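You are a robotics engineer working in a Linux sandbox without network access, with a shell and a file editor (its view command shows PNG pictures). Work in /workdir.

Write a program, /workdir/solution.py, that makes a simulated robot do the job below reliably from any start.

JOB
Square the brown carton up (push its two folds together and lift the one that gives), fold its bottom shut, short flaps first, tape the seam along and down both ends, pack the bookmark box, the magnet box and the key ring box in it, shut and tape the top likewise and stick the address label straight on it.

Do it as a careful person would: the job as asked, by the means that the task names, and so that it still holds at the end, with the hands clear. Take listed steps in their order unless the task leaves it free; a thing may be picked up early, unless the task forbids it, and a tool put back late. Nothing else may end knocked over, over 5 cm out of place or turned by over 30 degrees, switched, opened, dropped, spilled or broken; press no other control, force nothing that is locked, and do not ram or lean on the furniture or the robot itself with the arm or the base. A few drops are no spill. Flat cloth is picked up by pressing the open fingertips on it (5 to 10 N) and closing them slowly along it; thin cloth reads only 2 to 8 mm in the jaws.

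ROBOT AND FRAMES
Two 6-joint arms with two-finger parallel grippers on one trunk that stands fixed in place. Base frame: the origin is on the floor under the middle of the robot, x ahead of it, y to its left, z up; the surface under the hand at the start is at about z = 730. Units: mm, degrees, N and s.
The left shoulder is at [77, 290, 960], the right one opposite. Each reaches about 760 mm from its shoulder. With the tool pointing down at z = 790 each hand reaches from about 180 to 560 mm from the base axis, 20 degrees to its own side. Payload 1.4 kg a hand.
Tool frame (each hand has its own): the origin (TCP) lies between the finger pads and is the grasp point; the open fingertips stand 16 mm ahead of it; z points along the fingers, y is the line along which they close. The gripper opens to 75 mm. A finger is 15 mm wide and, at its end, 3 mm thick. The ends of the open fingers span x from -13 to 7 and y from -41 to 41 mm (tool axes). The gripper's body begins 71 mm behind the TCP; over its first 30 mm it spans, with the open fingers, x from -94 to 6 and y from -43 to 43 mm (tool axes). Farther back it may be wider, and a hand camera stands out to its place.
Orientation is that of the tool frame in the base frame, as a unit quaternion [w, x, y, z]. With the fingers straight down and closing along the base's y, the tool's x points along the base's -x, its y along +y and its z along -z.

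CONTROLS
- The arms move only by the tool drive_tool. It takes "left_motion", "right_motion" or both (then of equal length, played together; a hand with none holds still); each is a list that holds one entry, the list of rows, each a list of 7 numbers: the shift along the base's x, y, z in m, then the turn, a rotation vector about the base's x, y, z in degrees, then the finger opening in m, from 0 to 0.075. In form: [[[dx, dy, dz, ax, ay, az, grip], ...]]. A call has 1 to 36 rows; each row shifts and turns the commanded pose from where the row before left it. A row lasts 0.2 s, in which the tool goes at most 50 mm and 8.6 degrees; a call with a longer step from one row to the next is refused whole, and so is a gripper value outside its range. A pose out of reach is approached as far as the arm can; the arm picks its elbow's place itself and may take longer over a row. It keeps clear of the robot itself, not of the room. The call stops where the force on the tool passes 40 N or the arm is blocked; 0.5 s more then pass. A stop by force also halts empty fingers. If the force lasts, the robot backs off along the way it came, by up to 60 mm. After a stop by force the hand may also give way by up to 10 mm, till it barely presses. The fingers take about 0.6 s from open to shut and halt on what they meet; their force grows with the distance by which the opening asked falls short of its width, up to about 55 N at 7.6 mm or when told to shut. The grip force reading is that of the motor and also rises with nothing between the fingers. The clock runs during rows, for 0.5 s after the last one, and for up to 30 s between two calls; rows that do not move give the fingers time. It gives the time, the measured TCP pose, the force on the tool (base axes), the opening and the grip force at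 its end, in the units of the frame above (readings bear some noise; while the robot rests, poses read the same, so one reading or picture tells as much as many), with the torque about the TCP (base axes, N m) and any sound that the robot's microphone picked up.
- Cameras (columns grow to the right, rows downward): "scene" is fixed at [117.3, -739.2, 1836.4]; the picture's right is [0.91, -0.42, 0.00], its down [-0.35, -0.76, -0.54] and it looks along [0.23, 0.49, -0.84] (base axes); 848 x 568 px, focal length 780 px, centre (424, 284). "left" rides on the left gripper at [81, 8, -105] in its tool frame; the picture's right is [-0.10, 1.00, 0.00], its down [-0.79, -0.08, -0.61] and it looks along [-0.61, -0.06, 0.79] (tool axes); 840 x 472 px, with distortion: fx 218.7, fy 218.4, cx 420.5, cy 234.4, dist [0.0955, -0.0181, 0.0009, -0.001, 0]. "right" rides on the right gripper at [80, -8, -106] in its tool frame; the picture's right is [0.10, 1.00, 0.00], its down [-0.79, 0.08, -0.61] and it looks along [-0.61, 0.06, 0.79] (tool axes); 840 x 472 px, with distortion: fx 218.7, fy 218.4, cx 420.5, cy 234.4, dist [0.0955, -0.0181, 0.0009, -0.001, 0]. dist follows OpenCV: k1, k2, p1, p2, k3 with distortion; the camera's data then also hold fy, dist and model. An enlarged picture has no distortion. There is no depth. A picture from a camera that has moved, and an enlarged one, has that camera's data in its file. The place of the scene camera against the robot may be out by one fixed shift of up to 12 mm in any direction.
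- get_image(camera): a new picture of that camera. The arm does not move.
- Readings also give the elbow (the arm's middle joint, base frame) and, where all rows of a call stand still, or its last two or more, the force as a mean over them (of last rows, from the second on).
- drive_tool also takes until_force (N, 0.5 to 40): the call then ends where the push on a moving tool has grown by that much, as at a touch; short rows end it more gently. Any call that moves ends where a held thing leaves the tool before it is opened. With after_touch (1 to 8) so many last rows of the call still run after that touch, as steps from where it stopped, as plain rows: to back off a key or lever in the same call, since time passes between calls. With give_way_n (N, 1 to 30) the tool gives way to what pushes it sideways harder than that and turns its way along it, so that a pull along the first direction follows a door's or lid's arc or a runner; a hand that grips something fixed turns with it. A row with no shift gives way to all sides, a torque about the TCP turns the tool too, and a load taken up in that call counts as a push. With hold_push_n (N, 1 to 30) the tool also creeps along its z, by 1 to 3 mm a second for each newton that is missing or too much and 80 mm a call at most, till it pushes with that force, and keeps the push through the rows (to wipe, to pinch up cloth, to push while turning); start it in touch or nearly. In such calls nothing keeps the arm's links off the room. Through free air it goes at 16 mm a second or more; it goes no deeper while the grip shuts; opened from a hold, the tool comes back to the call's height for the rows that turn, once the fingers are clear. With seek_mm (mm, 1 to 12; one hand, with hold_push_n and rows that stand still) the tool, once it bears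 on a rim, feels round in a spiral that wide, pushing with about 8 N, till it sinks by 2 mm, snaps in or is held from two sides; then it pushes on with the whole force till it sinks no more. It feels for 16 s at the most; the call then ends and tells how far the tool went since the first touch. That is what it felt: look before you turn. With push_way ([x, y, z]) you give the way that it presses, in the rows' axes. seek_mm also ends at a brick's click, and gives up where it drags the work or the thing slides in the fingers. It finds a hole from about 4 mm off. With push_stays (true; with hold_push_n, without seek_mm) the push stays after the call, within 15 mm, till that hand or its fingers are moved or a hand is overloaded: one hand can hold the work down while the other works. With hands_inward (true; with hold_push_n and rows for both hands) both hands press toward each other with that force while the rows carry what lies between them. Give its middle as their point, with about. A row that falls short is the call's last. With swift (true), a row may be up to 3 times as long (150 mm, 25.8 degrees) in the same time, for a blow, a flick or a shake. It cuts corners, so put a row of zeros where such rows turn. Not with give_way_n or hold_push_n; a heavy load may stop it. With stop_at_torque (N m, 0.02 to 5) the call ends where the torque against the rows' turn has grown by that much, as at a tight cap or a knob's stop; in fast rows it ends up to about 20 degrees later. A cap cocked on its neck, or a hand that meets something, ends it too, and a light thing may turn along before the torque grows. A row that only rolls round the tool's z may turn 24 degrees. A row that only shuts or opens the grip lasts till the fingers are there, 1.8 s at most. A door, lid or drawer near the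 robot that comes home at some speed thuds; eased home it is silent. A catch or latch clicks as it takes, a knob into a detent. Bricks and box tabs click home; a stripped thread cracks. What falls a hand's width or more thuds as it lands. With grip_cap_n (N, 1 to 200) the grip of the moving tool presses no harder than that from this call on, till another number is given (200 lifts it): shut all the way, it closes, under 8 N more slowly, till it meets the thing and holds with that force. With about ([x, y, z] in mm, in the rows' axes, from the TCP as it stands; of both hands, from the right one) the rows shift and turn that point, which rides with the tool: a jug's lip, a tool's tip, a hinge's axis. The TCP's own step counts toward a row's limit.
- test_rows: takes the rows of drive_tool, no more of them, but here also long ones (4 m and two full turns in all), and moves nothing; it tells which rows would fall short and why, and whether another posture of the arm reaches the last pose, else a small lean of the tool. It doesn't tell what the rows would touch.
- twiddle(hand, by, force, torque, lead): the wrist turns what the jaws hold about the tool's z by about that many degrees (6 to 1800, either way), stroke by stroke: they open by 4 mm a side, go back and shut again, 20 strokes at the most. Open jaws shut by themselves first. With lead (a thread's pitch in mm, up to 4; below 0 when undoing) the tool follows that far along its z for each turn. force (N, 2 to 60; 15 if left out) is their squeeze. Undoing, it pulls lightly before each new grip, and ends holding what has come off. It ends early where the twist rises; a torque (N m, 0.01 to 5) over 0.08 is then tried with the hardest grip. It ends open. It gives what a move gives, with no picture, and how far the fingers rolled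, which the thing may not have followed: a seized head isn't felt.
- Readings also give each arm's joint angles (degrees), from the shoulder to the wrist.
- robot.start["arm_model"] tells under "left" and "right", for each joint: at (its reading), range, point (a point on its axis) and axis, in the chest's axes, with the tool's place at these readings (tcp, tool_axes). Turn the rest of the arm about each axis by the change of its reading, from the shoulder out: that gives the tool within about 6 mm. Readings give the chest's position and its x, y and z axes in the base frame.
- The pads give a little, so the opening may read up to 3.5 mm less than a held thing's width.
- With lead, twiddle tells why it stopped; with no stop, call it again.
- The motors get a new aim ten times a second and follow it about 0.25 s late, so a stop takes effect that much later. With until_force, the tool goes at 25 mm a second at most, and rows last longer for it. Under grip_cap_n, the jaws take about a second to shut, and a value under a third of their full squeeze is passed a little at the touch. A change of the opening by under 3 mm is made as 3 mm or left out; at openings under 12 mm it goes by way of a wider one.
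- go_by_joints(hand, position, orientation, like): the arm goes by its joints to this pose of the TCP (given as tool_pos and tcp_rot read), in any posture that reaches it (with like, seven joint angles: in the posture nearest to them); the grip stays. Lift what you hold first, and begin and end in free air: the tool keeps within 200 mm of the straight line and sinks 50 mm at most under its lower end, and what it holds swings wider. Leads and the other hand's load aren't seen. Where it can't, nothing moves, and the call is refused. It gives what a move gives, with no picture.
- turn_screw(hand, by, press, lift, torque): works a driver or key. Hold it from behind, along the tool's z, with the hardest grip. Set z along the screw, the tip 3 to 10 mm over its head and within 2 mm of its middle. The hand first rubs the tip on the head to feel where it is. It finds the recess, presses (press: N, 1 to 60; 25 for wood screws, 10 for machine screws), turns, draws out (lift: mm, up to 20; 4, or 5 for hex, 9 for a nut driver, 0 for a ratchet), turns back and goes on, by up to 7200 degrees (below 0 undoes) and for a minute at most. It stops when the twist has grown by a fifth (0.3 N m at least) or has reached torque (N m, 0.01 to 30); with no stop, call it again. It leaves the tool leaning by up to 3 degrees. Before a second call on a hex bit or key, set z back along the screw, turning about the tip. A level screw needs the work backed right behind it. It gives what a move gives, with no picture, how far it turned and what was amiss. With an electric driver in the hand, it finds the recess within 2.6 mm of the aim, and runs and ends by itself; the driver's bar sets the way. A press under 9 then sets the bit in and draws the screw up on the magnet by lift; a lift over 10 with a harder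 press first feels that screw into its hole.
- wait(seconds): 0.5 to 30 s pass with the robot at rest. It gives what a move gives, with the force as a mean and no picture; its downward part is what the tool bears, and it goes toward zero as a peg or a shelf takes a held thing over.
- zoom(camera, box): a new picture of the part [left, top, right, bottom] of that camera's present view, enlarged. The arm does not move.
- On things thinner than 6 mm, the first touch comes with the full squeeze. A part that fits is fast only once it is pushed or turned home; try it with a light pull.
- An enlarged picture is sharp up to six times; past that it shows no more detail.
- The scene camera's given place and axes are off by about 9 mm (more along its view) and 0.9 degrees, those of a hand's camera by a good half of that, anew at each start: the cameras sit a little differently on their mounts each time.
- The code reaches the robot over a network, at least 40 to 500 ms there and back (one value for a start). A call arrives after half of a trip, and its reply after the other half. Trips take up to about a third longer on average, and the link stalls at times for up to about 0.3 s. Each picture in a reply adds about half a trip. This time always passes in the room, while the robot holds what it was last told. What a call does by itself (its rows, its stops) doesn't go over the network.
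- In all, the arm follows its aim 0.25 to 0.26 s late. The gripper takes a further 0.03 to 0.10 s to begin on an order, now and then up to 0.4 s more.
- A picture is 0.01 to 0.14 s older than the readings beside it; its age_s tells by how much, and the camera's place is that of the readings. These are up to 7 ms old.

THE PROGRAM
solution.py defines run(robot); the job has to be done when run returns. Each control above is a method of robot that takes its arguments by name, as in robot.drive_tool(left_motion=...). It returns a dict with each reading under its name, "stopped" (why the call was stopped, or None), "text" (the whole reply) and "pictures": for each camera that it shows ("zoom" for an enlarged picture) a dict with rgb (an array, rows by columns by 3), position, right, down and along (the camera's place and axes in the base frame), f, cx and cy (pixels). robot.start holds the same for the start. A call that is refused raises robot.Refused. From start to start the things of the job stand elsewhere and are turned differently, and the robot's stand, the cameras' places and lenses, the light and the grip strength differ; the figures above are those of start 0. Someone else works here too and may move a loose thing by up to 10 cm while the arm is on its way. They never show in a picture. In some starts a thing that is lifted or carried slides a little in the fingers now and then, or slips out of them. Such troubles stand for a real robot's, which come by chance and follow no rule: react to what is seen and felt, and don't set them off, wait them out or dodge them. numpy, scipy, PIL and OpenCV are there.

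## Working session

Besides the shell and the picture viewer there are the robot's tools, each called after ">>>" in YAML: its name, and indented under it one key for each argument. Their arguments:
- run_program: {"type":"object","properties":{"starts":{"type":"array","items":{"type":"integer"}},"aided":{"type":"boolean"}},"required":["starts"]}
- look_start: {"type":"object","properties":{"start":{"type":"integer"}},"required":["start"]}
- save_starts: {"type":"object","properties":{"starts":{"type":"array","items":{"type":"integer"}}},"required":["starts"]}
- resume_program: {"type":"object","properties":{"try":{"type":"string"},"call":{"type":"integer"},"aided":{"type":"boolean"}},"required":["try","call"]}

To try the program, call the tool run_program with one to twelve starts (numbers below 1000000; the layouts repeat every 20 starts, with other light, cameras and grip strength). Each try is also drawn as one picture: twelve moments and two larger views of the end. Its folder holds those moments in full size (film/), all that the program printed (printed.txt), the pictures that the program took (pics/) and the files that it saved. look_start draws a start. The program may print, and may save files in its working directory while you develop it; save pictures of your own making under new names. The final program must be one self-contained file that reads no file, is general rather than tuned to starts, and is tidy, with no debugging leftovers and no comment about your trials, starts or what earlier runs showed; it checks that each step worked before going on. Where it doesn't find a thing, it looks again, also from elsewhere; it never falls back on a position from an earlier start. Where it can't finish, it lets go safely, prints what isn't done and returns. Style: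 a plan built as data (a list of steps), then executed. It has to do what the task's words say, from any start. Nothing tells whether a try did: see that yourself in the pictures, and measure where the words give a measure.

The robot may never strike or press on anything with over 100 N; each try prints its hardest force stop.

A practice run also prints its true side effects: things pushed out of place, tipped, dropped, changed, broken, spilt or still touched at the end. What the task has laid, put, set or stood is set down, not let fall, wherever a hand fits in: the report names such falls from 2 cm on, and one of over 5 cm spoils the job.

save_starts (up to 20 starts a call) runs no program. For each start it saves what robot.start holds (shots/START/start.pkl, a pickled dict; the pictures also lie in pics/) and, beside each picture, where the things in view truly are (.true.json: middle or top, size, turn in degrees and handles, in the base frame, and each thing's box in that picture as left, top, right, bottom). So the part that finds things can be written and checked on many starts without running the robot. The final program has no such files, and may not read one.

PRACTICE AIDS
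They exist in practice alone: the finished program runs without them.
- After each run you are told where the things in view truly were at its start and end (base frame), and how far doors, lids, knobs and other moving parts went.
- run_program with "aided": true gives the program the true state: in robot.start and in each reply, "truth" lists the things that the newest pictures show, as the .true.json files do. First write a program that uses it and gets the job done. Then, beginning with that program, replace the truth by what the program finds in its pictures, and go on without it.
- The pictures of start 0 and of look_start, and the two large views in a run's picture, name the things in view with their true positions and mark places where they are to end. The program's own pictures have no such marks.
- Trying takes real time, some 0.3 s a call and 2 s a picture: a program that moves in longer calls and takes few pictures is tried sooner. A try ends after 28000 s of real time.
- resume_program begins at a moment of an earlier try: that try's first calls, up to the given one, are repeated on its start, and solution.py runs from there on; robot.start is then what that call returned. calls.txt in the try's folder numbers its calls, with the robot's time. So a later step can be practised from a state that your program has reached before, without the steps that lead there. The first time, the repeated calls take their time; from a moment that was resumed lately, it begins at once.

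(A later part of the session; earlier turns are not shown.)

```bash
cd /workdir/dev; ls ../runs/115_start548/film; python3 - <<'EOF'
import cv2,glob,numpy as np
fs=sorted(glob.glob('/workdir/runs/115_start548/film/*'))
ims=[cv2.imread(f) for f in fs]; print([i.shape for i in ims][:3])
im=cv2.imread('/workdir/runs/115_start548/film.png'); print(im.shape)
cv2.imwrite('/workdir/w/a.png',cv2.resize(im,None,fx=1400/im.shape[1],fy=1400/im.shape[1],interpolation=cv2.INTER_AREA))
EOF
W=170 ./T 115_start545 19 | sed -E 's/ b:[-0-9,? t:]*//' | head -90
```

```text
00_0s.png
01_28s.png
02_58s.png
03_96s.png
04_157s.png
05_196s.png
06_243s.png
07_305s.png
08_382s.png
09_502s.png
10_625s.png
11_737s.png
[(400, 640, 3), (400, 640, 3), (400, 640, 3)]
(1000, 1280, 3)
== 19 tape the top
  see tape p124 m0.64/1170 [402,-686,759] y-134 err[15,78,0] -42.8 REJECTED
  see tape p124 m0.72/1107 [398,-761,759] y101 err[11,3,0] 12.4 REJECTED
  see tape p125 m0.63/2259 [402,-687,759] y-134 err[15,77,0] -42.6 REJECTED
  see tape p125 m0.62/2232 [409,-692,759] y-146 err[22,72,0] 35.5 REJECTED
  see tape p126 m0.64/3294 [402,-687,759] y-134 err[15,77,0] -42.8 REJECTED
  see tape p126 m0.64/3402 [399,-761,759] y103 err[12,3,0] 13.9 REJECTED
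  see tape p127 m0.67/3645 [402,-687,759] y-134 err[15,77,0] -42.8 
  see tape p128 m0.70/855 [402,-687,759] y-134 err[15,77,0] -43.3 
#662 pick_gun/m R[409,-654,793] F[-1,1,0] g60 
#664 pick_gun/m R[410,-653,744] F[-2,0,0] g60 
#665 pick_gun/g R[410,-653,744] F[0,0,0] g21 
#666 tape/m R[406,-654,823] F[0,0,-4] g20 
#667 tape/t R[518,-333,1036] F[1,-2,-3] g20 
  load tape p130 shift[0.0, 0.0, 0.0] turn[0.0, 0.0, 0.0] err[-68, 20, 32] -14.4
PRINT Trying to tape the top: the tape gun can't be made out in the hand.
#672 free_hands:3580 
#673 put_back/t R[407,-657,813] F[-2,2,-1] g20 
#674 set_down/m R[404,-664,776] F[-2,0,0] g19 
#675 set_down/m R[405,-658,769] F[-2,0,1] g19 
#676 set_down/m R[408,-655,759] F[-3,1,-1] g19 
#677 set_down/g R[412,-646,748] F[-2,2,1] g60 
#678 set_down/m R[410,-645,825] F[3,-1,-1] g60 
  see tape p131 m0.39/1170 [409,-685,759] y-132 err[-6,85,0] 42.1 REJECTED
  see tape p131 m0.62/1170 [428,-696,759] y-138 err[13,74,0] 35.5 REJECTED
  see tape p132 m0.39/2286 [405,-695,759] y-130 err[-10,75,0] 43.9 REJECTED
  see tape p132 m0.62/2295 [428,-697,759] y-139 err[13,73,0] 35.0 REJECTED
  see tape p133 m0.40/2979 [401,-692,759] y-125 err[-14,78,0] -40.7 REJECTED
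  see tape p133 m0.62/3465 [428,-696,759] y-139 err[13,74,0] 35.4 REJECTED
  see tape p134 m0.38/3951 [410,-690,759] y-136 err[-5,80,0] 37.6 REJECTED
  see tape p134 m0.65/4221 [428,-696,759] y-139 err[13,74,0] 35.5 
  see tape p135 m0.65/621 [425,-692,759] y-130 err[10,78,0] 43.5 
PRINT About to tape the top: the tape gun has moved.
#693 free_hands:3580 
#694 back_off/m R[463,-626,918] F[0,1,-1] g74 
  see tape p136 m0.63/1170 [422,-691,759] y-127 err[7,79,0] -43.4 REJECTED
  see tape p136 m0.62/1170 [435,-700,759] y-149 err[20,70,0] 25.3 REJECTED
  see tape p137 m0.63/2232 [421,-693,759] y-127 err[6,77,0] -43.2 REJECTED
  see tape p137 m0.60/2286 [434,-701,759] y-148 err[19,69,0] 25.7 REJECTED
  see tape p138 m0.67/3060 [422,-692,759] y-127 err[7,78,0] -43.3 
  see tape p139 m0.66/927 [419,-691,759] y-124 err[4,79,0] -40.2 
#706 pick_gun/m R[420,-654,788] F[3,-2,0] g60 
#709 pick_gun/m R[424,-658,747] F[-2,2,0] g60 
#711 pick_gun/g R[420,-656,743] F[0,1,0] g21 
#712 tape/m R[419,-659,825] F[1,-1,-4] g20 
#713 tape/t R[524,-330,1032] F[1,-2,-3] g20 
  load tape p141 shift[0.0, 0.0, 0.0] turn[0.0, 0.0, 0.0] err[-80, 8, 22] -21.5
PRINT Trying to tape the top: the tape gun can't be made out in the hand.
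#718 free_hands:3580 
#719 put_back/t R[495,-572,895] F[0,0,-1] g0 c[387,-162,782] w89 t:90,90,87,87 >>  14: the held thing left the tool
PRINT Trying to tape the top:  14: the held thing left the tool.
#720 free_hands:3580 
#721 back_off/m R[479,-568,992] F[-2,1,-2] g25 
  see tape p142 m0.69/1062 [688,-618,759] y83 err[87,-263,-230] 21.8 REJECTED
  see tape p143 m0.69/2169 [688,-616,759] y81 err[87,-261,-230] 20.3 REJECTED
  see tape p144 m0.68/3303 [688,-616,759] y81 err[87,-261,-230] 20.3 
  see tape p145 m0.80/1152 [687,-617,759] y81 err[86,-262,-230] 20.1 
  see tape p146 m0.62/792 [683,-626,759] y86 err[-5,-8,0] 6.7 REJECTED
  see tape p147 m0.80/1152 [689,-616,759] y81 err[1,2,0] 2.2 
#738 pick_gun/m R[658,-704,761] F[0,-1,0] g60 
#741 pick_gun/m R[701,-710,765] F[-3,2,2] g60 
#743 pick_gun/g R[702,-711,764] F[0,-1,1] g0 
#744 pick_gun/g R[700,-711,762] F[1,0,0] g60 
#745 pick_gun/m R[655,-706,826] F[2,-1,0] g60 
PRINT Trying to tape the top: the tape gun's handle is not between the fingers.
#746 free_hands:3580 
#747 back_off/m R[610,-700,891] F[0,0,-1] g60 
  see tape p148 m0.70/1134 [697,-616,759] y91 err[0,4,0] 2.1 REJECTED
  see tape p149 m0.69/2250 [697,-618,759] y91 err[0,2,0] 1.9 REJECTED
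  see tape p150 m0.68/3411 [696,-617,759] y91 err[-1,3,0] 1.9 
  see tape p151 m0.78/1152 [692,-619,759] y87 err[-5,1,0] -1.5 
PRINT Trying to tape the top: there is no room to move the tape gun.
#759 free_hands:3580 
#760 back_off/m R[535,-513,1057] F[-2,1,-1] g74 
  see tape p152 m0.70/1152 [694,-618,759] y91 err[-3,2,0] 1.6 REJECTED
  see tape p152 m0.71/1152 [694,-618,759] y91 err[-3,2,0] 1.5 REJECTED
  see tape p153 m0.78/2268 [693,-618,759] y88 err[-4,2,0] -1.1 
PRINT Trying to tape the top: there is no room to move the tape gun.
#767 free_hands:3580 
#768 back_off/m R[545,-503,1080] F[-2,1,-2] g74 
  see tape p154 m0.72/1152 [697,-618,759] y91 err[0,2,0] 1.9 REJECTED
  see tape p154 m0.72/1152 [697,-618,759] y91 err[0,2,0] 1.8 REJECTED
  see tape p155 m0.71/2268 [697,-617,759] y91 err[0,3,0] 1.9 
PRINT Trying to tape the top: there is no room to move the tape gun.
#775 free_hands:3580 
#776 back_off/m R[547,-505,1080] F[-2,1,-2] g74 
  see tape p156 m0.77/1152 [694,-618,759] y88 err[-3,2,0] -1.3 
PRINT Trying to tape the top: there is no room to move the tape gun.
== 19 FAILED call 778 cpu 56
```

View /workdir/w/a.png

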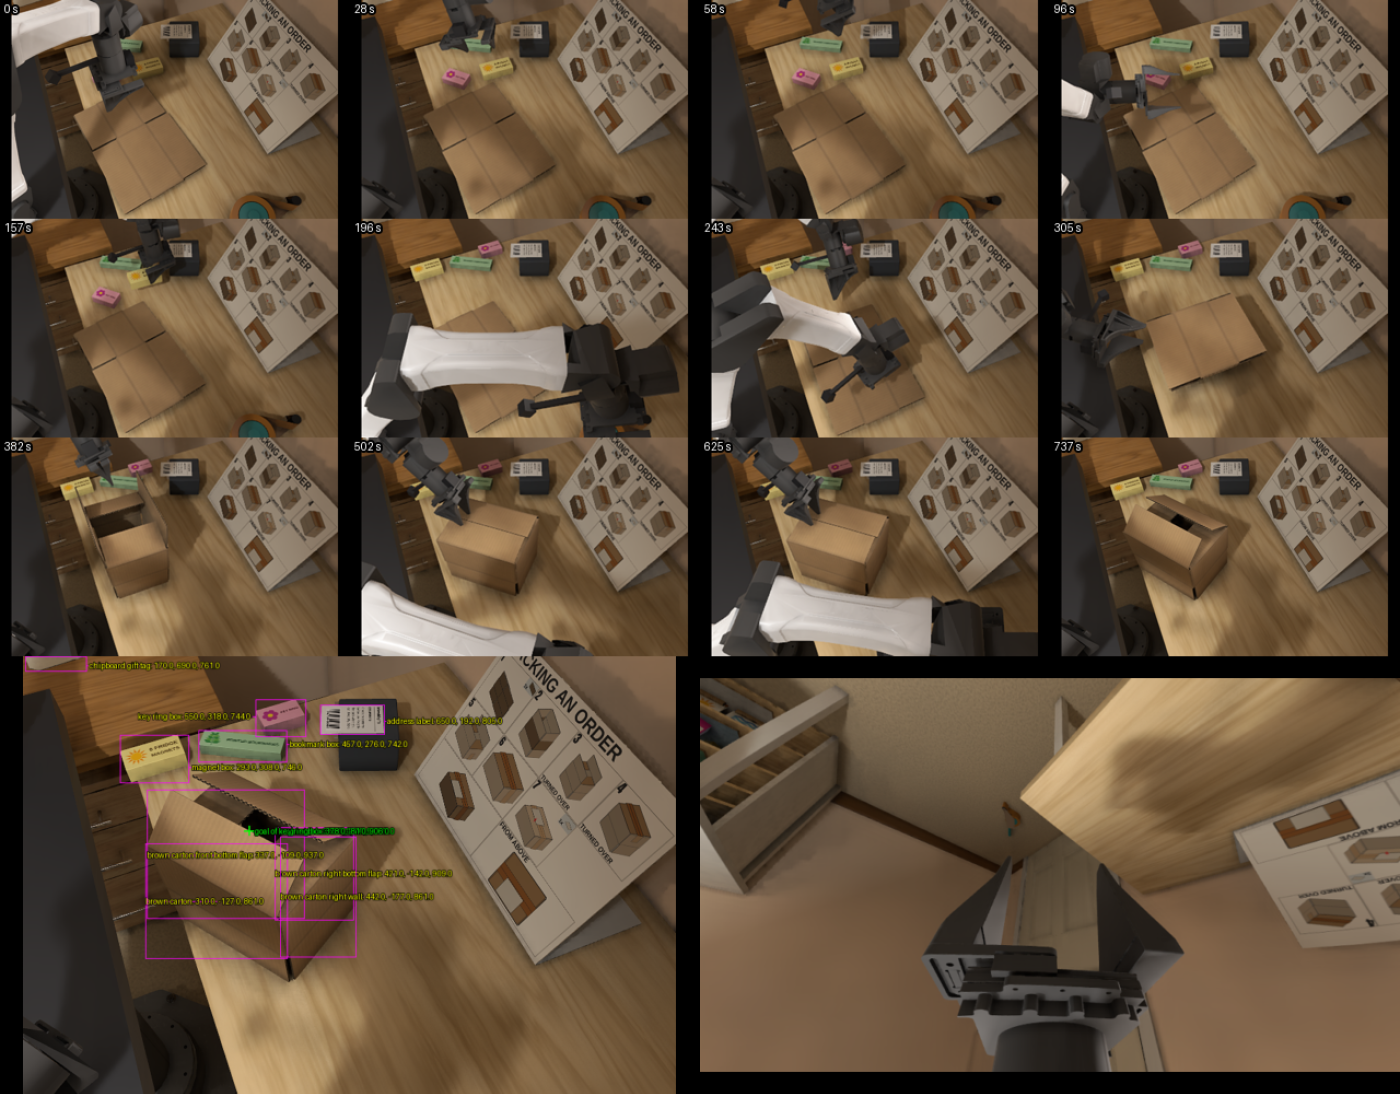

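```bash
cd /workdir/dev; sed -n 170,243p ../fin/d_things.py; grep -n "def find_gun" -B2 -A 22 ../fin/e_find.py; sed -n '/^# -- the tape gun/,$p' ../fin/g_clear.py; sed -n '/^def drawn/,$p' off.py
```

```text
    @property
    def floor(self):
        return self.centre[2] - self.size[2] / 2

    def laid(self, table, spot, yaw):
        return Box(at_height(spot, table.level(spot) + self.size[2] / 2), rz(yaw), self.size)

    def propped(self, table):
        return self.floor > table.level(self.centre) + 6 or self.rotation[2, 2] < 0.99

    def facing(self, yaw):
        """The same box, with that end as its front which points more nearly that way."""
        return self.varied("turn", 180 * (abs(wrap(self.yaw - yaw)) > 90))

    def parts(self):
        return [block((0, 0, 0), np.eye(3), vec(*self.size) / 2)]

    def edges(self):
        length, width, height = vec(*self.size) / 2
        return cuboid(0, 0, length, width, -height, height)


@dataclass(frozen=True)
class Gun(Thing):
    """The tape gun as it lies on its side, with x toward its nose."""
    over: int = 0  # how far it is turned about its length from the side on which it can be taken for taping
    spacing, weight, balance = 9, 4.6, (20, -10, 0)

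    @property
    def yaw(self):
        return heading(self.rotation[:, 0])

    @cached_property
    def bulk(self):
        return np.column_stack([GUN_BALLS[:, :3] @ self.rotation.T + self.centre, GUN_BALLS[:, 3]])

    def parts(self):
        roll = [block(GUN_HUB, rz(turn), (52, 22, 29)) for turn in (0, 45, 90, 135)]
        return roll + [block((-88.5, -17, 0), np.eye(3), (64.5, 11, 19)), block((118, -36, 0), rz(-35), (44, 16, 29)),
                       spanning((-36, -34, -29), (0, 24, -27))]

    def screens(self):
        roll = [Block(part.centre, part.rotation, part.half - (3, 0, 6)) for part in self.blocks()[:4]]
        return self.blocks()[4:5] + roll * (self.over == ON_RIM)

    def edges(self):
        face = circle(*GUN_HUB[:2], 37, 25) + circle(*GUN_HUB[:2], 53, 24) + circle(*GUN_ROLLER[:2], 11.5, 25, 6)
        back = [(a, b) for a, b in circle(*GUN_HUB[:2], 37, -25) + circle(*GUN_HUB[:2], 53, -24) if a[1] + b[1] > 60]
        if self.over == FACE_DOWN:
            return back + loop(*(vec(x, y, -27) for x, y in GUN_PLATE)) + cuboid(-94, -17, 58, 10, -10, 24)
        if self.rotation[2, 0] < -0.7:  # nose down, the roller is seen from the front as well
            face += circle(*GUN_ROLLER[:2], 11.5, -25, 6) + [(GUN_ROLLER + (12, -2, -24), GUN_ROLLER + (12, -2, 24))]
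        return face + back * (self.over == ON_RIM) + cuboid(-88.5, -17, 64, 10, -17, 17)


def resting_gun(spot, yaw, over=0):
    pitch, height = (20.4, 48) if over == ON_RIM else (0, 29)
    return Gun(at_height(spot, TABLE_Z + height), rz(yaw) @ ry(-pitch) @ rx(over), over)


LABEL_HALF = (57, 38)
FACE_UP, ON_RIM, FACE_DOWN = 0, -90, 180
GUN_HUB, GUN_ROLLER = vec(41, 9.5, 0), vec(142, -51, 0)
GUN_PLATE = ((-36, 24), (70, 27), (151, -43), (143, -52), (96, -41), (-36, -34))  # on the side that usually lies below
GUN_BALLS = np.array([[*(GUN_HUB + 27 * rz(turn)[:, 0] + z * UP), 28] for turn in range(0, 360, 60) for z in (-6, 6)]
                     + [[x, y, z, 15] for x, y in ((142, -51), (125, -32), (105, -20)) for z in (-15, 15)]
                     + [[x, -17, 0, 18] for x in range(-135, -10, 25)])

FLAP = 80
FLAT_SHEAR = 3.0
SIDES = ("far", "left", "near", "right")


228-
229-
230:def find_gun(views, tints, others):
231-    """Looks for the gun on either of its sides, and standing on the rim of its roll."""
232-    fits = []
233-    for over, side, height in ((FACE_UP, 1, 50), (FACE_DOWN, -1, 42)):
234-        hub = GUN_HUB[0], side * GUN_HUB[1]
235-        shapes = [(circle(*hub, 50, 0), -1), (circle(*hub, 36, 0), 1), (rectangle(-88, -17 * side, 64, 13, 0), 1)]
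236-        shapes += [(loop(*(vec(x, -y, 0) for x, y in GUN_PLATE)), -0.5)] * (over == FACE_DOWN)
237-        cover, place, yaw = next(colour_peaks(views, tints, TABLE_Z + height, coloured(TEAL), shapes, range(-180, 180, 5)))
238-        gun = resting_gun(place, yaw, over)
239-        fits.append(locate(gun, views, others, {"x": 21, "y": 21, "yaw": 18}) if cover > 0.08 else Fit(gun, 0, 0))
240-    if max(fit.match for fit in fits) < 0.7:
241-        fits += [locate(resting_gun(fit.thing.centre, fit.thing.yaw, ON_RIM), views, others, {"x": 49, "y": 49, "yaw": 36})
242-                 for fit in fits if fit.seen]
243-    return max(fits, key=worth)
244-
245-
246-def find_feeder(views, tints, others, near=None):
247-    shapes = [(rectangle(25, 0, 59, 60, 0), -1.5), (rectangle(0, 0, *LABEL_HALF, 0), 1)]
248-    cover, place, yaw = next(colour_peaks(views, tints, TABLE_Z + 75, white_on_dark, shapes, range(-80, 81, 5), near))
249-    feeder = Feeder(place, rz(yaw))
250-    return locate(feeder, views, others, NEARBY) if cover > 0.2 else Fit(feeder, 0, 0)
251-
252-
# -- the tape gun

GunGrasp = namedtuple("GunGrasp", "along tilt roll lean")
GunGrasp.__doc__ = "Where along its handle the gun is taken, and the tool's tilt along it, its roll, and its lean across it."
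WORKING_GRASP = GunGrasp(-38, 18, 180, 0)
FLAT_LEAN = 68  # reaches farthest, and lets the gun be turned over
GUN_GRASPS = [GunGrasp(*values, lean) for lean in (0, 22, -22, FLAT_LEAN, -FLAT_LEAN)
              for values in nearest_first((-66, -88, -110), (14, 2, 26, -10, 40, -25, -40), (0, 180))]


def gun_aim(gun, grasp):
    """The open hand round the gun's handle, with the lower finger clear of the table."""
    rotation = gun.rotation @ rx(grasp.lean - gun.over) @ leaning(0, grasp.tilt, grasp.roll)
    return Aim(gun.at(grasp.along, -17, 0), rotation, 60.0).up(0.08 * abs(grasp.lean)).back(0.08 * abs(grasp.lean))


def gun_ease(job, gun, grasp, floor):
    aim = gun_aim(gun, grasp)
    return job.rig.ease([{RIGHT: stage, "at": gun} for stage in (aim, *way_out(aim))], [GUN], floor)


def pick_gun(job, grasp):
    rig = job.rig
    job.approach(GUN, {RIGHT: way_out(gun_aim(job.things[GUN], grasp))[-1].gripping(75.0)})
    aim = gun_aim(job.things[GUN], grasp)
    near, clear = ({RIGHT: stage} for stage in way_out(aim))
    rig.move(near)
    rig.settle(RIGHT)
    if rig.move({RIGHT: aim}, speed=5, touch=7):
        rig.move(near, clear)
        job.lost[GUN] = RIGHT
        raise Trouble("the fingers met something beside the tape gun's handle")
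    rig.settle(RIGHT)
    rig.grip([RIGHT], 0.0)
    if not 17 < rig[RIGHT].gap() < 26 + min(20, 0.5 * abs(wrap(grasp.lean - job.things[GUN].over, 0, 180))):
        rig.grip([RIGHT], aim.grip)
        rig.move(near, clear)
        job.lost[GUN] = RIGHT
        raise Trouble("the tape gun's handle is not between the fingers")
    job.take(RIGHT, GUN, rig[RIGHT].here(), 22)


def turned_grasp(grasp, gun, target):
    """A grasp of the gun once that lies as the target does; None if the hand would then come from below."""
    lean = wrap(90 * round(grasp.lean / 90) + target.over - gun.over) if target.over != gun.over else grasp.lean
    return grasp._replace(lean=float(np.clip(lean, -FLAT_LEAN, FLAT_LEAN))) if abs(lean) <= 90 else None


def gun_move(job, gun, targets):
    """The first of the targets that a gun can be moved to, with the grasp as it is before and after; and the margin."""
    leeway = np.clip(-job.space(gun, GUN, overhang=200), 0, 12)  # where it lies against something, the fingers may touch that too
    grasps = [(grasp, leeway + gun_ease(job, gun, grasp, 2 - leeway)) for grasp in GUN_GRASPS
              if gun.at(grasp.along, -17, 0)[2] > TABLE_Z + 25]
    grasps = [(grasp, margin) for grasp, margin in grasps if margin > 2]
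    moves = ((target, grasp, turned_grasp(grasp, gun, target), margin) for target in targets for grasp, margin in grasps)
    move, margin = best((move for move in moves if move[2]),
                        lambda move, floor: min(move[3], gun_ease(job, move[0], move[2], floor)),
                        min(11, max([0] + [margin for _, margin in grasps])))
    return move and move[:3], margin


def shift_gun(job, targets):
    """Moves the gun to one of the targets: just off the table, unless it has to be turned over or to pass something."""
    rig, gun = job.rig, job.things[GUN]
    move, margin = gun_move(job, gun, targets)
    if margin < 2:
        raise Trouble("there is no room to move the tape gun")
    target, before, after = move
    low = gun.over == target.over and min(job.space(stage, GUN, overhang=200) for stage in between(gun, target, 8)) > 0
    pick_gun(job, before)
    job.gun_home = job.gun_home or job.loads[RIGHT].origin
    there = gun_aim(target, after).gripping(0.0)
    if low:
        rig.move({RIGHT: rig[RIGHT].aim.up(18)}, {RIGHT: there.up(18)}, speed=10, turn=4)
    else:
        lift_off(job, RIGHT)
        rig.travel({RIGHT: there.up(75)}, speed=20)
        rig.move({RIGHT: there.up(35)}, speed=8)
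        rig[RIGHT].cargo = target.seen_from(there)
    set_down(job, RIGHT, target)
    job.find(GUN, RIGHT)


def readiness(job, gun, floor=0):
    """By what margin the gun lies out of the carton's way, and so that it can be taken for taping."""
    if gun.over != FACE_UP:
        return -100
    least = min(job.space(gun, GUN, overhang=70) / 2, 12 + (GUN_EDGE - gun.outline[:, 1].max()) / 5)
    for grasp in (GUN_GRASPS[0], WORKING_GRASP):
        least = min(least, gun_ease(job, gun, grasp, floor)) if least > floor else least
    return least


def lies_ready(job):
    return readiness(job, job.things[GUN]) > 0


def stopovers(job, ready):
    """Free places between the gun and where it is to lie ready, from which it can be moved on to there."""
    gun = job.things[GUN]
    for over, stage, turn in itertools.product(dict.fromkeys((FACE_UP, gun.over)), between(gun, ready, 3)[::-1],
                                               both_ways(30, 6)[:-1]):
        place = resting_gun(stage.centre, ready.yaw + turn, over)
        onward = [ready] if over == FACE_UP else [ready.placed(ready.centre, ready.yaw + turn) for turn in both_ways(30, 2)]
        if job.space(place, GUN, overhang=70) > 10 and gun_move(job, place, onward)[1] > 10:
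            yield place


def ready_gun(job):
    """Lays the gun ready for taping, in as many moves as that takes."""
    job.find(GUN, RIGHT)
    spots = itertools.product(range(280, 480, 20), range(-700, -520, 10), (35, 45, 55))
    places = sorted((resting_gun(vec(x, y, 0), yaw) for x, y, yaw in spots),
                    key=partial(displacement, job.gun_home or job.things[GUN]))
    for _ in range(5):
        if job.gun_home is not None and lies_ready(job):
            return
        ready = choose(places, partial(readiness, job), "lay the tape gun ready", enough=11.5)
        direct = gun_move(job, job.things[GUN], [ready])[1] > 6
        shift_gun(job, itertools.chain([ready], () if direct else stopovers(job, ready)))
    raise Trouble("the tape gun does not come to lie ready")


def return_gun(job):
    job.find(GUN, RIGHT)
    shift_gun(job, [job.gun_home])
    if displacement(job.things[GUN], job.gun_home) > 25:
        raise Trouble("the tape gun is not where it was to be set down")
def drawn(v,things,col=(255,0,0),im=None):
    im=v.rgb.copy() if im is None else im
    for t in things:
        for a,b in t.edges():
            P=np.linspace(t.at(*a),t.at(*b),8); px=v.pixels(P)
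            if (((P-v.centre)@v.rotation)[:,2]>5).all(): cv2.polylines(im,[np.round(px*8).astype('i4')],False,col,1,cv2.LINE_AA,3)
    return im
```

```bash
cd /workdir/dev; cat > q9.py <<'EOF'
from off import *
print=builtins.print
r='115_start545'; ims=[]
for p in (124,127,128,142,145,151):
    v=shots(r,[p])[0]; t=v.truth['teal tape gun']; print(p,{k:t[k] for k in t if k not in('name','box')})
    d=obj(r,f'fit{p:03d}'); g=d['fit'].thing; c=vec(*t['centre']) if p<140 else g.centre
    uv=v.project(c[None])[0][0] if isinstance(v.project(c[None]),tuple) else v.project(c[None])[0]
    x,y=int(uv[0]),int(uv[1]); im=cv2.copyMakeBorder(v.rgb,150,150,150,150,0)[y+40:y+260,x+40:x+260]
    ims.append(cv2.resize(im,None,fx=2,fy=2,interpolation=cv2.INTER_CUBIC))
save(tile(ims,3))
EOF
python3 q9.py | cut -c1-400
```

```text
124 {'centre': [387.0, -764.0, 759.0], 'size': [307.0, 125.0, 58.0], 'yaw': 89.0, 'tilt': 0, 'foot_top_z': [730.0, 788.0], 'handles': [[404.0, -857.0, 759.0]]}Traceback (most recent call last):
  File "/workdir/dev/q9.py", line 7, in <module>
    uv=v.project(c[None])[0][0] if isinstance(v.project(c[None]),tuple) else v.project(c[None])[0]
                                              ^^^^^^^^^
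AttributeError: 'View' object has no attribute 'project'
```

View /workdir/w/a.png

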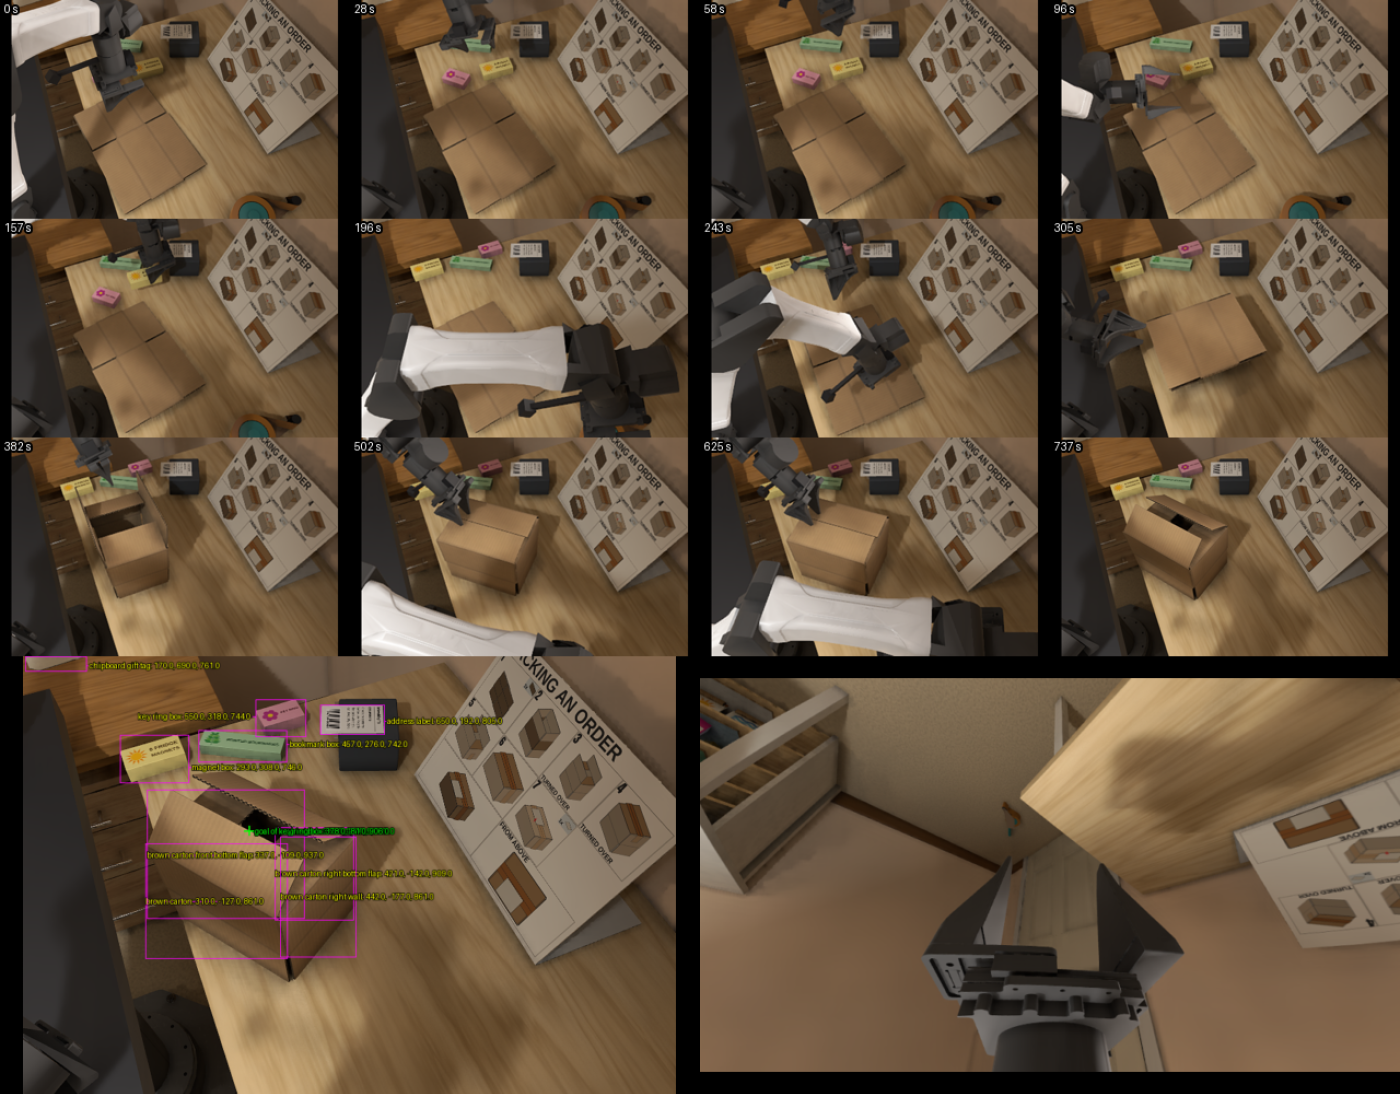

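```bash
cd /workdir/dev; W=170 ./T 115_start545 8 | sed -E 's/ b:[-0-9,? t:]*//' | tail -42; grep -n "see tape" ../runs/115_start545/log.txt | head -5 | cut -c1-120
```

```text
#310 climb/m R[3,-107,14] F[1,-1,-2] g22 c[388,-160,861] w89
#311 roll/m R[-4,-96,14] F[1,0,2] g22  >> heard: rip
#312 roll/m R[1,-57,15] F[0,-1,1] g22  >> heard: rip
#313 roll/m R[-2,-27,16] F[0,-1,2] g22  >> heard: rip
#314 roll/m R[0,1,16] F[0,0,1] g22 
#315 lay_tape/m L[349,-95,916] F[-1,1,-2] g40 
#316 lay_tape/m L[462,-67,952] F[-2,1,0] g0 
#317 roll/m R[0,35,16] F[0,-1,2] g22  >> heard: rip
#318 roll/m R[-3,58,15] F[1,-1,3] g22 c[388,-160,861] w89>> heard: rip
#319 roll/m R[-3,82,15] F[0,-2,0] g22  >> heard: rip
#320 roll/m R[2,104,14] F[0,0,2] g22  >> heard: rip, rip
#321 lay_tape/m L[401,-75,919] F[0,0,0] g0 
#322 lay_tape/m L[398,-75,907] F[-1,0,18] g0 d[-21,36,-43] 
#323 roll/m R[5,129,8] F[0,-1,-4] g22 
#324 roll/m R[3,148,3] F[0,-1,-4] g22 
#325 roll/m R[-1,130,3] F[0,1,-3] g22 
#326 roll/m R[0,131,-11] F[-1,0,-3] g22 
#327 roll/m L[395,-75,906] F[0,-1,21] g0 d[-25,40,-46] R[-3,118,-12] F[-4,6,-3] g22 d[5,-24,8] c[393,-167,861] w89>> heard: rip
#328 roll/m L[395,-74,906] F[1,0,21] g0 d[-26,40,-47] R[-3,117,-25] F[-4,5,-3] g22  >> heard: rip
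#329 roll/m L[393,-74,905] F[0,0,20] g0 d[-26,40,-46] R[-3,116,-35] F[-5,5,-3] g22 d[7,-33,9] 
#330 roll/m L[393,-74,905] F[0,0,21] g0 d[-26,41,-47] R[-5,116,-41] F[-4,6,-4] g22 d[8,-35,10] c[393,-168,861] w89>> heard: rip
#331 roll/m L[398,-76,907] F[0,-2,17] g0 d[-20,36,-43] R[-1,138,-44] F[0,-1,-5] g22 
#332 lay_tape/m L[404,-75,983] F[0,0,-1] g0 
#334 roll/m R[-2,153,-40] F[0,1,-5] g22 
#335 roll/m R[3,176,-40] F[1,0,-5] g22 
#336 roll/m R[0,191,-42] F[0,-1,-5] g22 
#337 roll/m R[0,199,-39] F[-1,1,-4] g22 
#338 roll/m R[-1,209,-41] F[0,1,-4] g22  >> heard: snap
#339 roll/m R[2,221,-42] F[0,1,-4] g22 
#340 roll/m R[2,232,-39] F[0,-1,-4] g22 
#341 roll/m R[1,240,-41] F[0,-1,-5] g22 
#342 roll/m R[2,240,43] F[0,-2,-6] g22 
#343 put_back/t R[350,-625,1046] F[-1,1,-2] g0  >> heard: thud  34: the held thing left the tool
PRINT Trying to tape the bottom:  34: the held thing left the tool.
#344 free_hands:3580 
#345 back_off/m R[342,-620,1069] F[-1,1,-1] g25 
  see tape p65 m0.61/1134 [404,-688,759] y-135 err[17,76,0] -44.5 REJECTED
  see tape p66 m0.63/2268 [402,-687,759] y-135 err[15,77,0] -43.5 REJECTED
  see tape p67 m0.64/3366 [403,-688,759] y-134 err[16,76,0] -43.3 REJECTED
  see tape p68 m0.64/4293 [402,-687,759] y-135 err[15,77,0] -43.6 
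  see carton p69 m0.83/1296 [392,-166,861] y37 err[-1,1,0]~1 sh89 fl[90,90,90,90] 
== 8 done call 357 cpu 14
52:  see tape p25 m0.87/2961 [363,-647,759] y3 err[-2,4,0] 0.2 
97:  see tape p30 m0.85/1053 [363,-647,759] y3 err[-2,4,0] -0.2 
99:  see tape p31 m0.96/819 [362,-649,759] y3 err[-3,2,0] 0.3 
114:  see tape p32 m0.77/1170 [366,-650,759] y36 err[-1,1,0] 1.1 
270:  see tape p60 m0.74/1170 [365,-650,759] y36 err[-2,1,0] 1.1 REJECTED
```

```bash
cd /workdir/dev; cat > q10.py <<'EOF'
import glob,re,os
n_full=0
for d in sorted(glob.glob('/workdir/runs/*')):
    n=os.path.basename(d)
    if not n[:3].isdigit() or int(n[:3])<75 or not os.path.exists(d+'/log.txt'): continue
    L=open(d+'/log.txt').read().split('\n'); n_full+=any(l.startswith('== 0 ') for l in L) and any(l.startswith('== 8 ') for l in L)
    step=None
    for i,l in enumerate(L):
        if l.startswith('== '): step=int(l.split()[1])
        if l.startswith('PRINT Trying') and 'left the tool' in l and step in (2,8,9,19,20,24):
            m=re.match(r'#\d+ (\w+):\d+(/\w)? .*R(\[[-\d,]+\])',L[i-1])
            if not m: continue
            s=next((x for x in L[i:i+60] if 'see tape' in x and 'REJ' not in x),'NOT FOUND'); s=re.sub(r'.*(m0\.\d+)/\d+ (\[.*?\] y-?\d+).*',r'\1 \2',s)
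            res=next((x.split()[2] for x in L[i:] if x.startswith(f'== {step} ')),'?')
            print(n,step,m[1],m[2],re.search(r'row (\d+)',l)[1],m[3],s,res)
print(n_full)
EOF
python3 q10.py; grep -l "tape.*left the tool" ../runs/10[89]_*/printed.txt | xargs grep -H "tape.*left the tool" | cut -c9-90; grep -n "def from_above" -A 6 ../fin/*.py; sed -n '/def route/,$p' ../fin/b_rig.py; grep -n "^class Table" -A 32 ../fin/d_things.py
```

```text
089_start12 8 roll /m 2 [536,-175,1048] m0.65 [683,-221,759] y-53 FAILED
098_start31 8 tape /t 31 [597,-302,1082] m0.84 [740,-330,759] y98 FAILED
108_start214/printed.txt:Trying to tape the top: stopped in row 5 (right hand): th
108_start219/printed.txt:Trying to tape the top: stopped in row 18 (right hand): t
../fin/c_sight.py:102:def from_above(z, step=1.0, far=850, near=120, left=420, right=-760):
../fin/c_sight.py-103-    return Sheet(vec(far, left, z), vec(0, -step, 0), vec(-step, 0, 0),
../fin/c_sight.py-104-                 (int((left - right) / step), int((far - near) / step)))
../fin/c_sight.py-105-
../fin/c_sight.py-106-
../fin/c_sight.py-107-# ---------------------------------------------------------------- calibration
../fin/c_sight.py-108-
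    def route(self, hand, goal, solids, other, distance, room=28.0):
        """Joint angles of a way that keeps clear of everything and ends at that distance from the other arm, or None."""
        arm = self[hand]
        low, high = LIMITS.T + arm.model.offsets + [[1], [-1]]
        first, (last, margin) = np.clip(arm.joints(), low, high), arm.solve(goal)
        grip = max(goal.grip, arm.gap())
        if margin < -1 or apart(arm.bulk(last, grip), other) < distance:
            return None
        ends = [(q, self.clearance(hand, q, grip, solids, other) - 3) for q in (first, last)]
        ahead = min(100, outreach(first) - 20, outreach(last) - 20)

        def free(a, b):
            count = math.ceil(span(a, b) / 18)
            for i in self.random.permutation(count):
                q = a + (b - a) * (i + 1) / count
                needed = min(room, *(least + 0.08 * span(q, end) for end, least in ends))
                if outreach(q) < ahead or self.clearance(hand, q, grip, solids, other) < needed:
                    return False
            return True

        def sample(spread):
            q = first + (last - first) * self.random.random() + spread * (self.random.normal(size=6) * 20 - (0, 12, 0, 0, 0, 0))
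            return np.clip(q, np.maximum(low, (-95, -60, 25, -88, 2, -118)), np.minimum(high, (100, 90, 165, 88, 178, 118)))

        return connect(first, last, free, sample)

    def travel(self, goals, without=(), speed=42):
        """Takes the hands to their goals through free air, one after the other."""
        solids = self.solids(*without)
        for order in itertools.permutations(goals):
            bulks, routes = {hand: self[hand].bulk() for hand in HANDS}, {}
            for hand in order:
                routes[hand] = self.route(hand, goals[hand], solids, bulks[OTHER[hand]], 0 if hand == order[-1] else 45)
                if routes[hand] is None:
                    break
                bulks[hand] = self[hand].bulk(routes[hand][-1], goals[hand].grip)
            else:
                for hand, route in routes.items():
                    self.follow(hand, route, goals[hand], speed)
                return
        raise Blocked(f"no free way for the {' and '.join(goals)} hand")

    def follow(self, hand, route, goal, speed):
        arm, track = self[hand], []
        for a, b in zip(route, route[1:]):
            spots = [Aim(*arm.pose(a + (b - a) * share), goal.grip) for share in np.linspace(0, 1, 9)]
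            count = math.ceil(sum(max(norm(u.tcp - v.tcp) / speed, norm(turn_of(u.rotation @ v.rotation.T)) * 5.4 / speed)
                                  for u, v in zip(spots, spots[1:])) + 1e-6)
            track += [Aim(*arm.pose(a + (b - a) * (i + 1) / count), goal.grip) for i in range(count)]
            track.append(track[-1])
        track[-1] = goal
        arm.trim = np.zeros(6)
        shutting = len(track) // 2 * (goal.grip < arm.gap() - 25)  # the robot checks a call with the fingers as they are
        for part in filter(None, (track[:shutting], track[shutting:])):
            stop = self.send({hand: part})
            if stop:
                raise (Blocked if "the other arm" in stop else Trouble)(stop.split(";")[0])
        if arm.cargo is None and rows_between(Aim(*arm.sent, 0), Aim(*arm.read_pose(), 0), 3, 1.5) > 1:
            arm.sent = arm.read_pose()
            self.move({hand: goal})


def rows_between(a, b, speed, turn):
    angle = norm(turn_of(b.rotation @ a.rotation.T))
    return max(1, math.ceil(max(norm(b.tcp - a.tcp) / speed, angle / turn) - 1e-6))


def row_of(a, b):
    return [*((b.tcp - a.tcp) / 1000).tolist(), *turn_of(b.rotation @ a.rotation.T).tolist(), float(b.grip) / 1000]


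def span(a, b):
    """Roughly how far an arm sweeps between two sets of joint angles (mm)."""
    return norm((a - b) * REACH_PER_DEGREE)


def connect(first, last, free, sample, tries=500):
    """Grows a tree of free moves from each end until they meet, then cuts the corners."""
    if free(first, last):
        return [first, last]
    trees = [[first]], [[last]]

    def nearest(tree, q):
        return min(tree, key=lambda branch: span(branch[-1], q))

    for attempt in range(tries):
        side, q = attempt % 2, sample(min(2.0, 0.4 + attempt / 100))
        branch = nearest(trees[side], q)
        q = branch[-1] + (q - branch[-1]) * min(1, (120 if attempt % 4 > 1 else 400) / max(span(q, branch[-1]), 1))
        if not free(branch[-1], q):
            continue
        trees[side].append(branch + [q])
        rest = nearest(trees[1 - side], q)
        if free(q, rest[-1]):
            way = branch + [q] + rest[::-1]
            way, short, i = way[::-1] if side else way, [first], 0
            while i < len(way) - 1:
                i = next(j for j in range(len(way) - 1, i, -1) if j == i + 1 or free(way[i], way[j]))
                short.append(way[i])
            return short
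    return None
97:class Table(Thing):
98-    """Its origin is the near left corner of its top, beside which a higher desk ends. What is farther off gets a wide berth."""
99-    spacing = 30
100-    width = 1010
101-
102-    def parts(self):
103-        return [spanning((0, -self.width, -40), (900, 0, 0)), spanning((-500, 10, -100), (200, 700, 30)),
104-                spanning((-500, 230, -100), (900, 900, 130)),
105-                spanning((-300, -self.width - 600, -100), (900, -self.width - 90, 130))]
106-
107-    def screens(self):
108-        return []
109-
110-    def edges(self):
111-        return [(vec(0, 0, 0), vec(520, 0, 0)), (vec(0, 0, 0), vec(0, -self.width, 0))]
112-
113-    def desk(self):
114-        return self.blocks()[1]
115-
116-    def level(self, point):
117-        """The height of the top under a point."""
118-        x, y, _ = (point - self.centre) @ self.rotation
119-        return TABLE_Z + 30 * (x < 200 and y > 10)
120-
121-    def overhang(self, points):
122-        """How far the outermost of the points lies beyond the near edge or a side edge."""
123-        local = (np.asarray(points) - self.centre) @ self.rotation
124-        return max(-local[:, 0].min(), local[:, 1].max(), -self.width - local[:, 1].min())
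125-
126-
127-@dataclass(frozen=True)
128-class Plate(Thing):
129-    """The front of the plate on which the arms stand."""Traceback (most recent call last):
  File "/workdir/dev/q10.py", line 15, in <module>
    print(n,step,m[1],m[2],re.search(r'row (\d+)',l)[1],m[3],s,res)
                           ~~~~~~~~~~~~~~~~~~~~~~~~~^^^
TypeError: 'NoneType' object is not subscriptable
```

```bash
cd /workdir/dev; sed -i "s/re.search(r'row (\\\\d+)',l)\[1\]/(re.search(r'row (\\\\d+)',l) or '??')[1]/" q10.py; python3 q10.py; cat > q11.py <<'EOF'
from dry3 import *
for n in range(20):
    job=surveyed(n); t=job.things['table']; g=job.things[GUN]; l=job.things['leaflet']
    print(n,'corner',t.centre[:2].round(),'right edge y',round(t.at(400,-1010,0)[1]),'gun',g.centre[:2].round(),round(g.yaw),'leaflet',l.centre[:2].round())
EOF
python3 q11.py
```

```text
089_start12 8 roll /m 2 [536,-175,1048] m0.65 [683,-221,759] y-53 FAILED
098_start31 8 tape /t 31 [597,-302,1082] m0.84 [740,-330,759] y98 FAILED
099_start0 8 _inj /m ? [504,-148,1108] NOT FOUND FAILED
099_start1 8 _inj /m ? [250,118,1010] m0.71 [439,-548,759] y51 FAILED
099_start15 8 _inj /s ? [605,-251,1137] m0.74 [755,-344,759] y100 FAILED
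099_start16 8 _inj /m ? [272,83,1061] NOT FOUND FAILED
099_start17 8 _inj /m ? [270,47,1025] m0.84 [471,-570,759] y45 done
099_start2 8 _inj /s ? [607,-239,1140] NOT FOUND FAILED
099_start5 8 _inj /s ? [528,-346,1131] NOT FOUND FAILED
101_start60 8 _inj /s ? [591,-232,1136] NOT FOUND FAILED
101_start62 8 _inj /t ? [604,-244,1138] m0.89 [541,-358,759] y91 FAILED
101_start64 8 _inj /t ? [596,-250,1137] NOT FOUND FAILED
101_start67 8 _inj /s ? [612,-227,1138] NOT FOUND FAILED
101_start68 8 _inj /t ? [591,-239,1135] m0.67 [681,-253,759] y98 done
102_start80 8 tape /t 13 [540,-516,930] m0.77 [620,-517,759] y101 done
103_start86 19 tape /m 6 [450,-638,825] m0.82 [461,-620,759] y34 done
112_start409 8 put_back /t 4 [341,37,1154] m0.77 [257,-77,778] y85 FAILED
112_start415 8 tape /t 26 [607,-363,1045] m0.67 [559,-385,759] y140 done
112_start503 8 tape /t 11 [447,-560,902] m0.71 [481,-626,759] y80 done
115_start545 8 put_back /t 34 [350,-625,1046] m0.64 [402,-687,759] y-135 done
115_start545 19 put_back /t 14 [495,-572,895] m0.68 [688,-616,759] y81 FAILED
115_start546 8 tape /m 6 [439,-641,825] m0.83 [447,-626,759] y36 done
115_start548 8 tape /t 17 [563,-451,966] NOT FOUND FAILED
117
0 corner [247. 311.] right edge y -698 gun [ 521. -543.] 20 leaflet [ 632. -202.]
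1 corner [101. 258.] right edge y -753 gun [ 353. -612.] 12 leaflet [ 492. -246.]
2 corner [250. 258.] right edge y -754 gun [ 474. -528.] 5 leaflet [ 672. -377.]
3 corner [148. 260.] right edge y -753 gun [ 342. -544.] 25 leaflet [ 575. -328.]
4 corner [148. 210.] right edge y -799 gun [ 338. -659.] 20 leaflet [ 537. -412.]
5 corner [146. 210.] right edge y -799 gun [ 364. -648.] 3 leaflet [ 521. -252.]
6 corner [148. 260.] right edge y -751 gun [ 470. -598.] 5 leaflet [ 532. -256.]
7 corner [250. 356.] right edge y -656 gun [ 431. -501.] 4 leaflet [ 676. -257.]
8 corner [249. 356.] right edge y -657 gun [ 524. -515.] 26 leaflet [ 712. -135.]
9 corner [150. 213.] right edge y -800 gun [ 352. -600.] -7 leaflet [ 566. -305.]
10 corner [199. 310.] right edge y -702 gun [ 426. -527.] 10 leaflet [ 677. -231.]
11 corner [298. 258.] right edge y -752 gun [ 527. -579.] 10 leaflet [ 778. -283.]
12 corner [299. 210.] right edge y -799 gun [ 503. -610.] 7 leaflet [ 748. -316.]
13 corner [251. 258.] right edge y -755 gun [ 502. -582.] 1 leaflet [ 704. -206.]
14 corner [248. 210.] right edge y -800 gun [ 478. -624.] 11 leaflet [ 727. -328.]
15 corner [301. 208.] right edge y -804 gun [ 526. -628.] 12 leaflet [ 778. -334.]
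16 corner [199. 210.] right edge y -801 gun [ 461. -599.] 10 leaflet [ 639. -224.]
17 corner [249. 261.] right edge y -749 gun [ 455. -583.] 17 leaflet [ 707. -305.]
18 corner [149. 211.] right edge y -801 gun [ 362. -619.] 2 leaflet [ 550. -349.]
19 corner [299. 310.] right edge y -700 gun [ 662. -525.] -2 leaflet [ 760. -184.]
```

```bash
cd /workdir/dev; sed -n 160,228p ../fin/e_find.py; grep -n "TEAL" ../fin/*.py; cat > q9.py <<'EOF'
from off import *
print=builtins.print
r='115_start545'; ims=[]
for p in (65,124,128,142,145,151):
    v=shots(r,[p])[0]; t=v.truth['teal tape gun']
    d=obj(r,f'fit{p:03d}'); g=d['fit'].thing; c=vec(*t['centre']) if p<140 else g.centre
    uv=v.pixels(c[None])[0]
    x,y=int(uv[0]),int(uv[1]); im=cv2.copyMakeBorder(v.rgb,150,150,150,150,0)[y+10:y+290,x+10:x+290]
    ims.append(cv2.resize(im,None,fx=1.5,fy=1.5,interpolation=cv2.INTER_CUBIC))
save(tile(ims,3))
EOF
python3 q9.py | cut -c1-400
```

```text
def colour_peaks(views, tints, z, likeness, shapes, yaws, near=None, step=3):
    """Where shapes (outline and weight, the later ones on top) cover a colour, seen from above: the best place first."""
    sheet = from_above(z, step, left=560)
    total = count = 0
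    for view, colours, valid in colours_from_above(views, sheet):
        total, count = total + likeness(colours - tints[view.hand]) * valid, count + valid
    image, points = (total / np.maximum(count, 1)).astype("f4"), sheet_points(sheet)
    allowed = True if near is None else np.linalg.norm(points[..., :2] - near[:2], axis=-1) < 170
    radius = int(max(np.linalg.norm(np.array(outline)[:, 0, :2], axis=1).max() for outline, _ in shapes) / step) + 2

    def cover(yaw):
        kernel = np.zeros((2 * radius + 1,) * 2, "f4")
        for outline, weight in shapes:
            corners = radius - (np.array(outline)[:, 0] @ rz(yaw).T)[:, 1::-1] / step
            cv2.fillPoly(kernel, [np.round(corners * 8).astype("i4")], weight, shift=3)
        return cv2.filter2D(image, -1, kernel / kernel[kernel > 0].sum(), borderType=cv2.BORDER_CONSTANT) * allowed

    covers = np.array([cover(yaw) for yaw in yaws])
    while True:
        turn, row, column = np.unravel_index(covers.argmax(), covers.shape)
        yield float(covers[turn, row, column]), points[row, column], yaws[turn]
        covers *= np.linalg.norm(points - points[row, column], axis=-1) > 130


BOXES = {"bookmark box": ((160, 42, 24), vec(-0.34, -0.05)),
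         "magnet box": ((110, 55, 32), vec(-0.06, 0.17)),
         "key ring box": ((85, 52, 28), vec(0.18, -0.37))}
TEAL = vec(-0.8, -0.25)
NEARBY = {"x": 7, "y": 7, "yaw": 6}


def find_box(name, views, tints, others, near=None, floor=TABLE_Z):
    """Where glare gives several places the box's colour, its edges decide between them."""
    size, hue = BOXES[name]
    shapes = [(rectangle(0, 0, size[0] / 2 + 12, size[1] / 2 + 12, 0), -0.5), (rectangle(0, 0, size[0] / 2, size[1] / 2, 0), 1)]
    peaks = colour_peaks(views, tints, floor + 0.7 * size[2], coloured(hue), shapes, range(-90, 90, 15), near)
    covers, boxes = zip(*((cover, Box(at_height(place, floor + size[2] / 2), rz(yaw), size))
                          for cover, place, yaw in itertools.islice(peaks, 6)))
    fits = [locate(box, views, others, {"x": 21, "y": 21, "yaw": 90})
            for cover, box in zip(covers, boxes) if cover > max(0.2, 0.7 * covers[0])]
    return max(fits, key=lambda fit: fit.match * min(fit.seen, 250), default=Fit(boxes[0], 0, 0))


def lacks_colour(box, hue, views, tints, others):
    """Whether the views show the top of a fitted box in another colour than its own."""
    length, width, height = vec(*box.size) / 2
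    points = np.array([[box.at(x * length, y * width, height) for x in np.linspace(-0.85, 0.85, 12)]
                       for y in np.linspace(-0.7, 0.7, 5)])
    likeness = []
    for view in views:
        colours, valid = view.sample(view.colours(), points)
        valid &= ~hidden(view.centre, points.reshape(-1, 3), others).reshape(valid.shape)
        likeness += list(coloured(hue)(colours[valid] - tints[view.hand]))
    return len(likeness) > 5 and np.mean(likeness) < 0.13


def find_fallen_box(box, views, others):
    """Looks round a poor fit for the box on its side, on top of something, or propped against it."""
    fits = []
    for width, height in itertools.permutations(box.size[1:]):
        flat = Box(at_height(box.centre, box.floor + height / 2), rz(box.yaw), (box.size[0], width, height))
        fits.append(locate(flat, views, others, {"x": 21, "y": 21, "yaw": 18}))
        for rise, pitch, roll in ((12, 0, 0), (28, 0, 0), (20, 17, 0), (20, -17, 0), (12, 0, 30), (12, 0, -30)):
            guess = flat.varied("z", rise).varied("pitch", pitch).varied("roll", roll)
            fit = locate(guess, views, others, {"x": 28, "y": 28, "yaw": 18}, ("z", "pitch", "roll"))
            if fit.thing.floor > flat.floor + 6:
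                fits.append(fit._replace(match=fit.match - 0.04))
    return max(fits, key=worth)

../fin/e_find.py:187:TEAL = vec(-0.8, -0.25)
../fin/e_find.py:237:        cover, place, yaw = next(colour_peaks(views, tints, TABLE_Z + height, coloured(TEAL), shapes, range(-180, 180, 5)))
```

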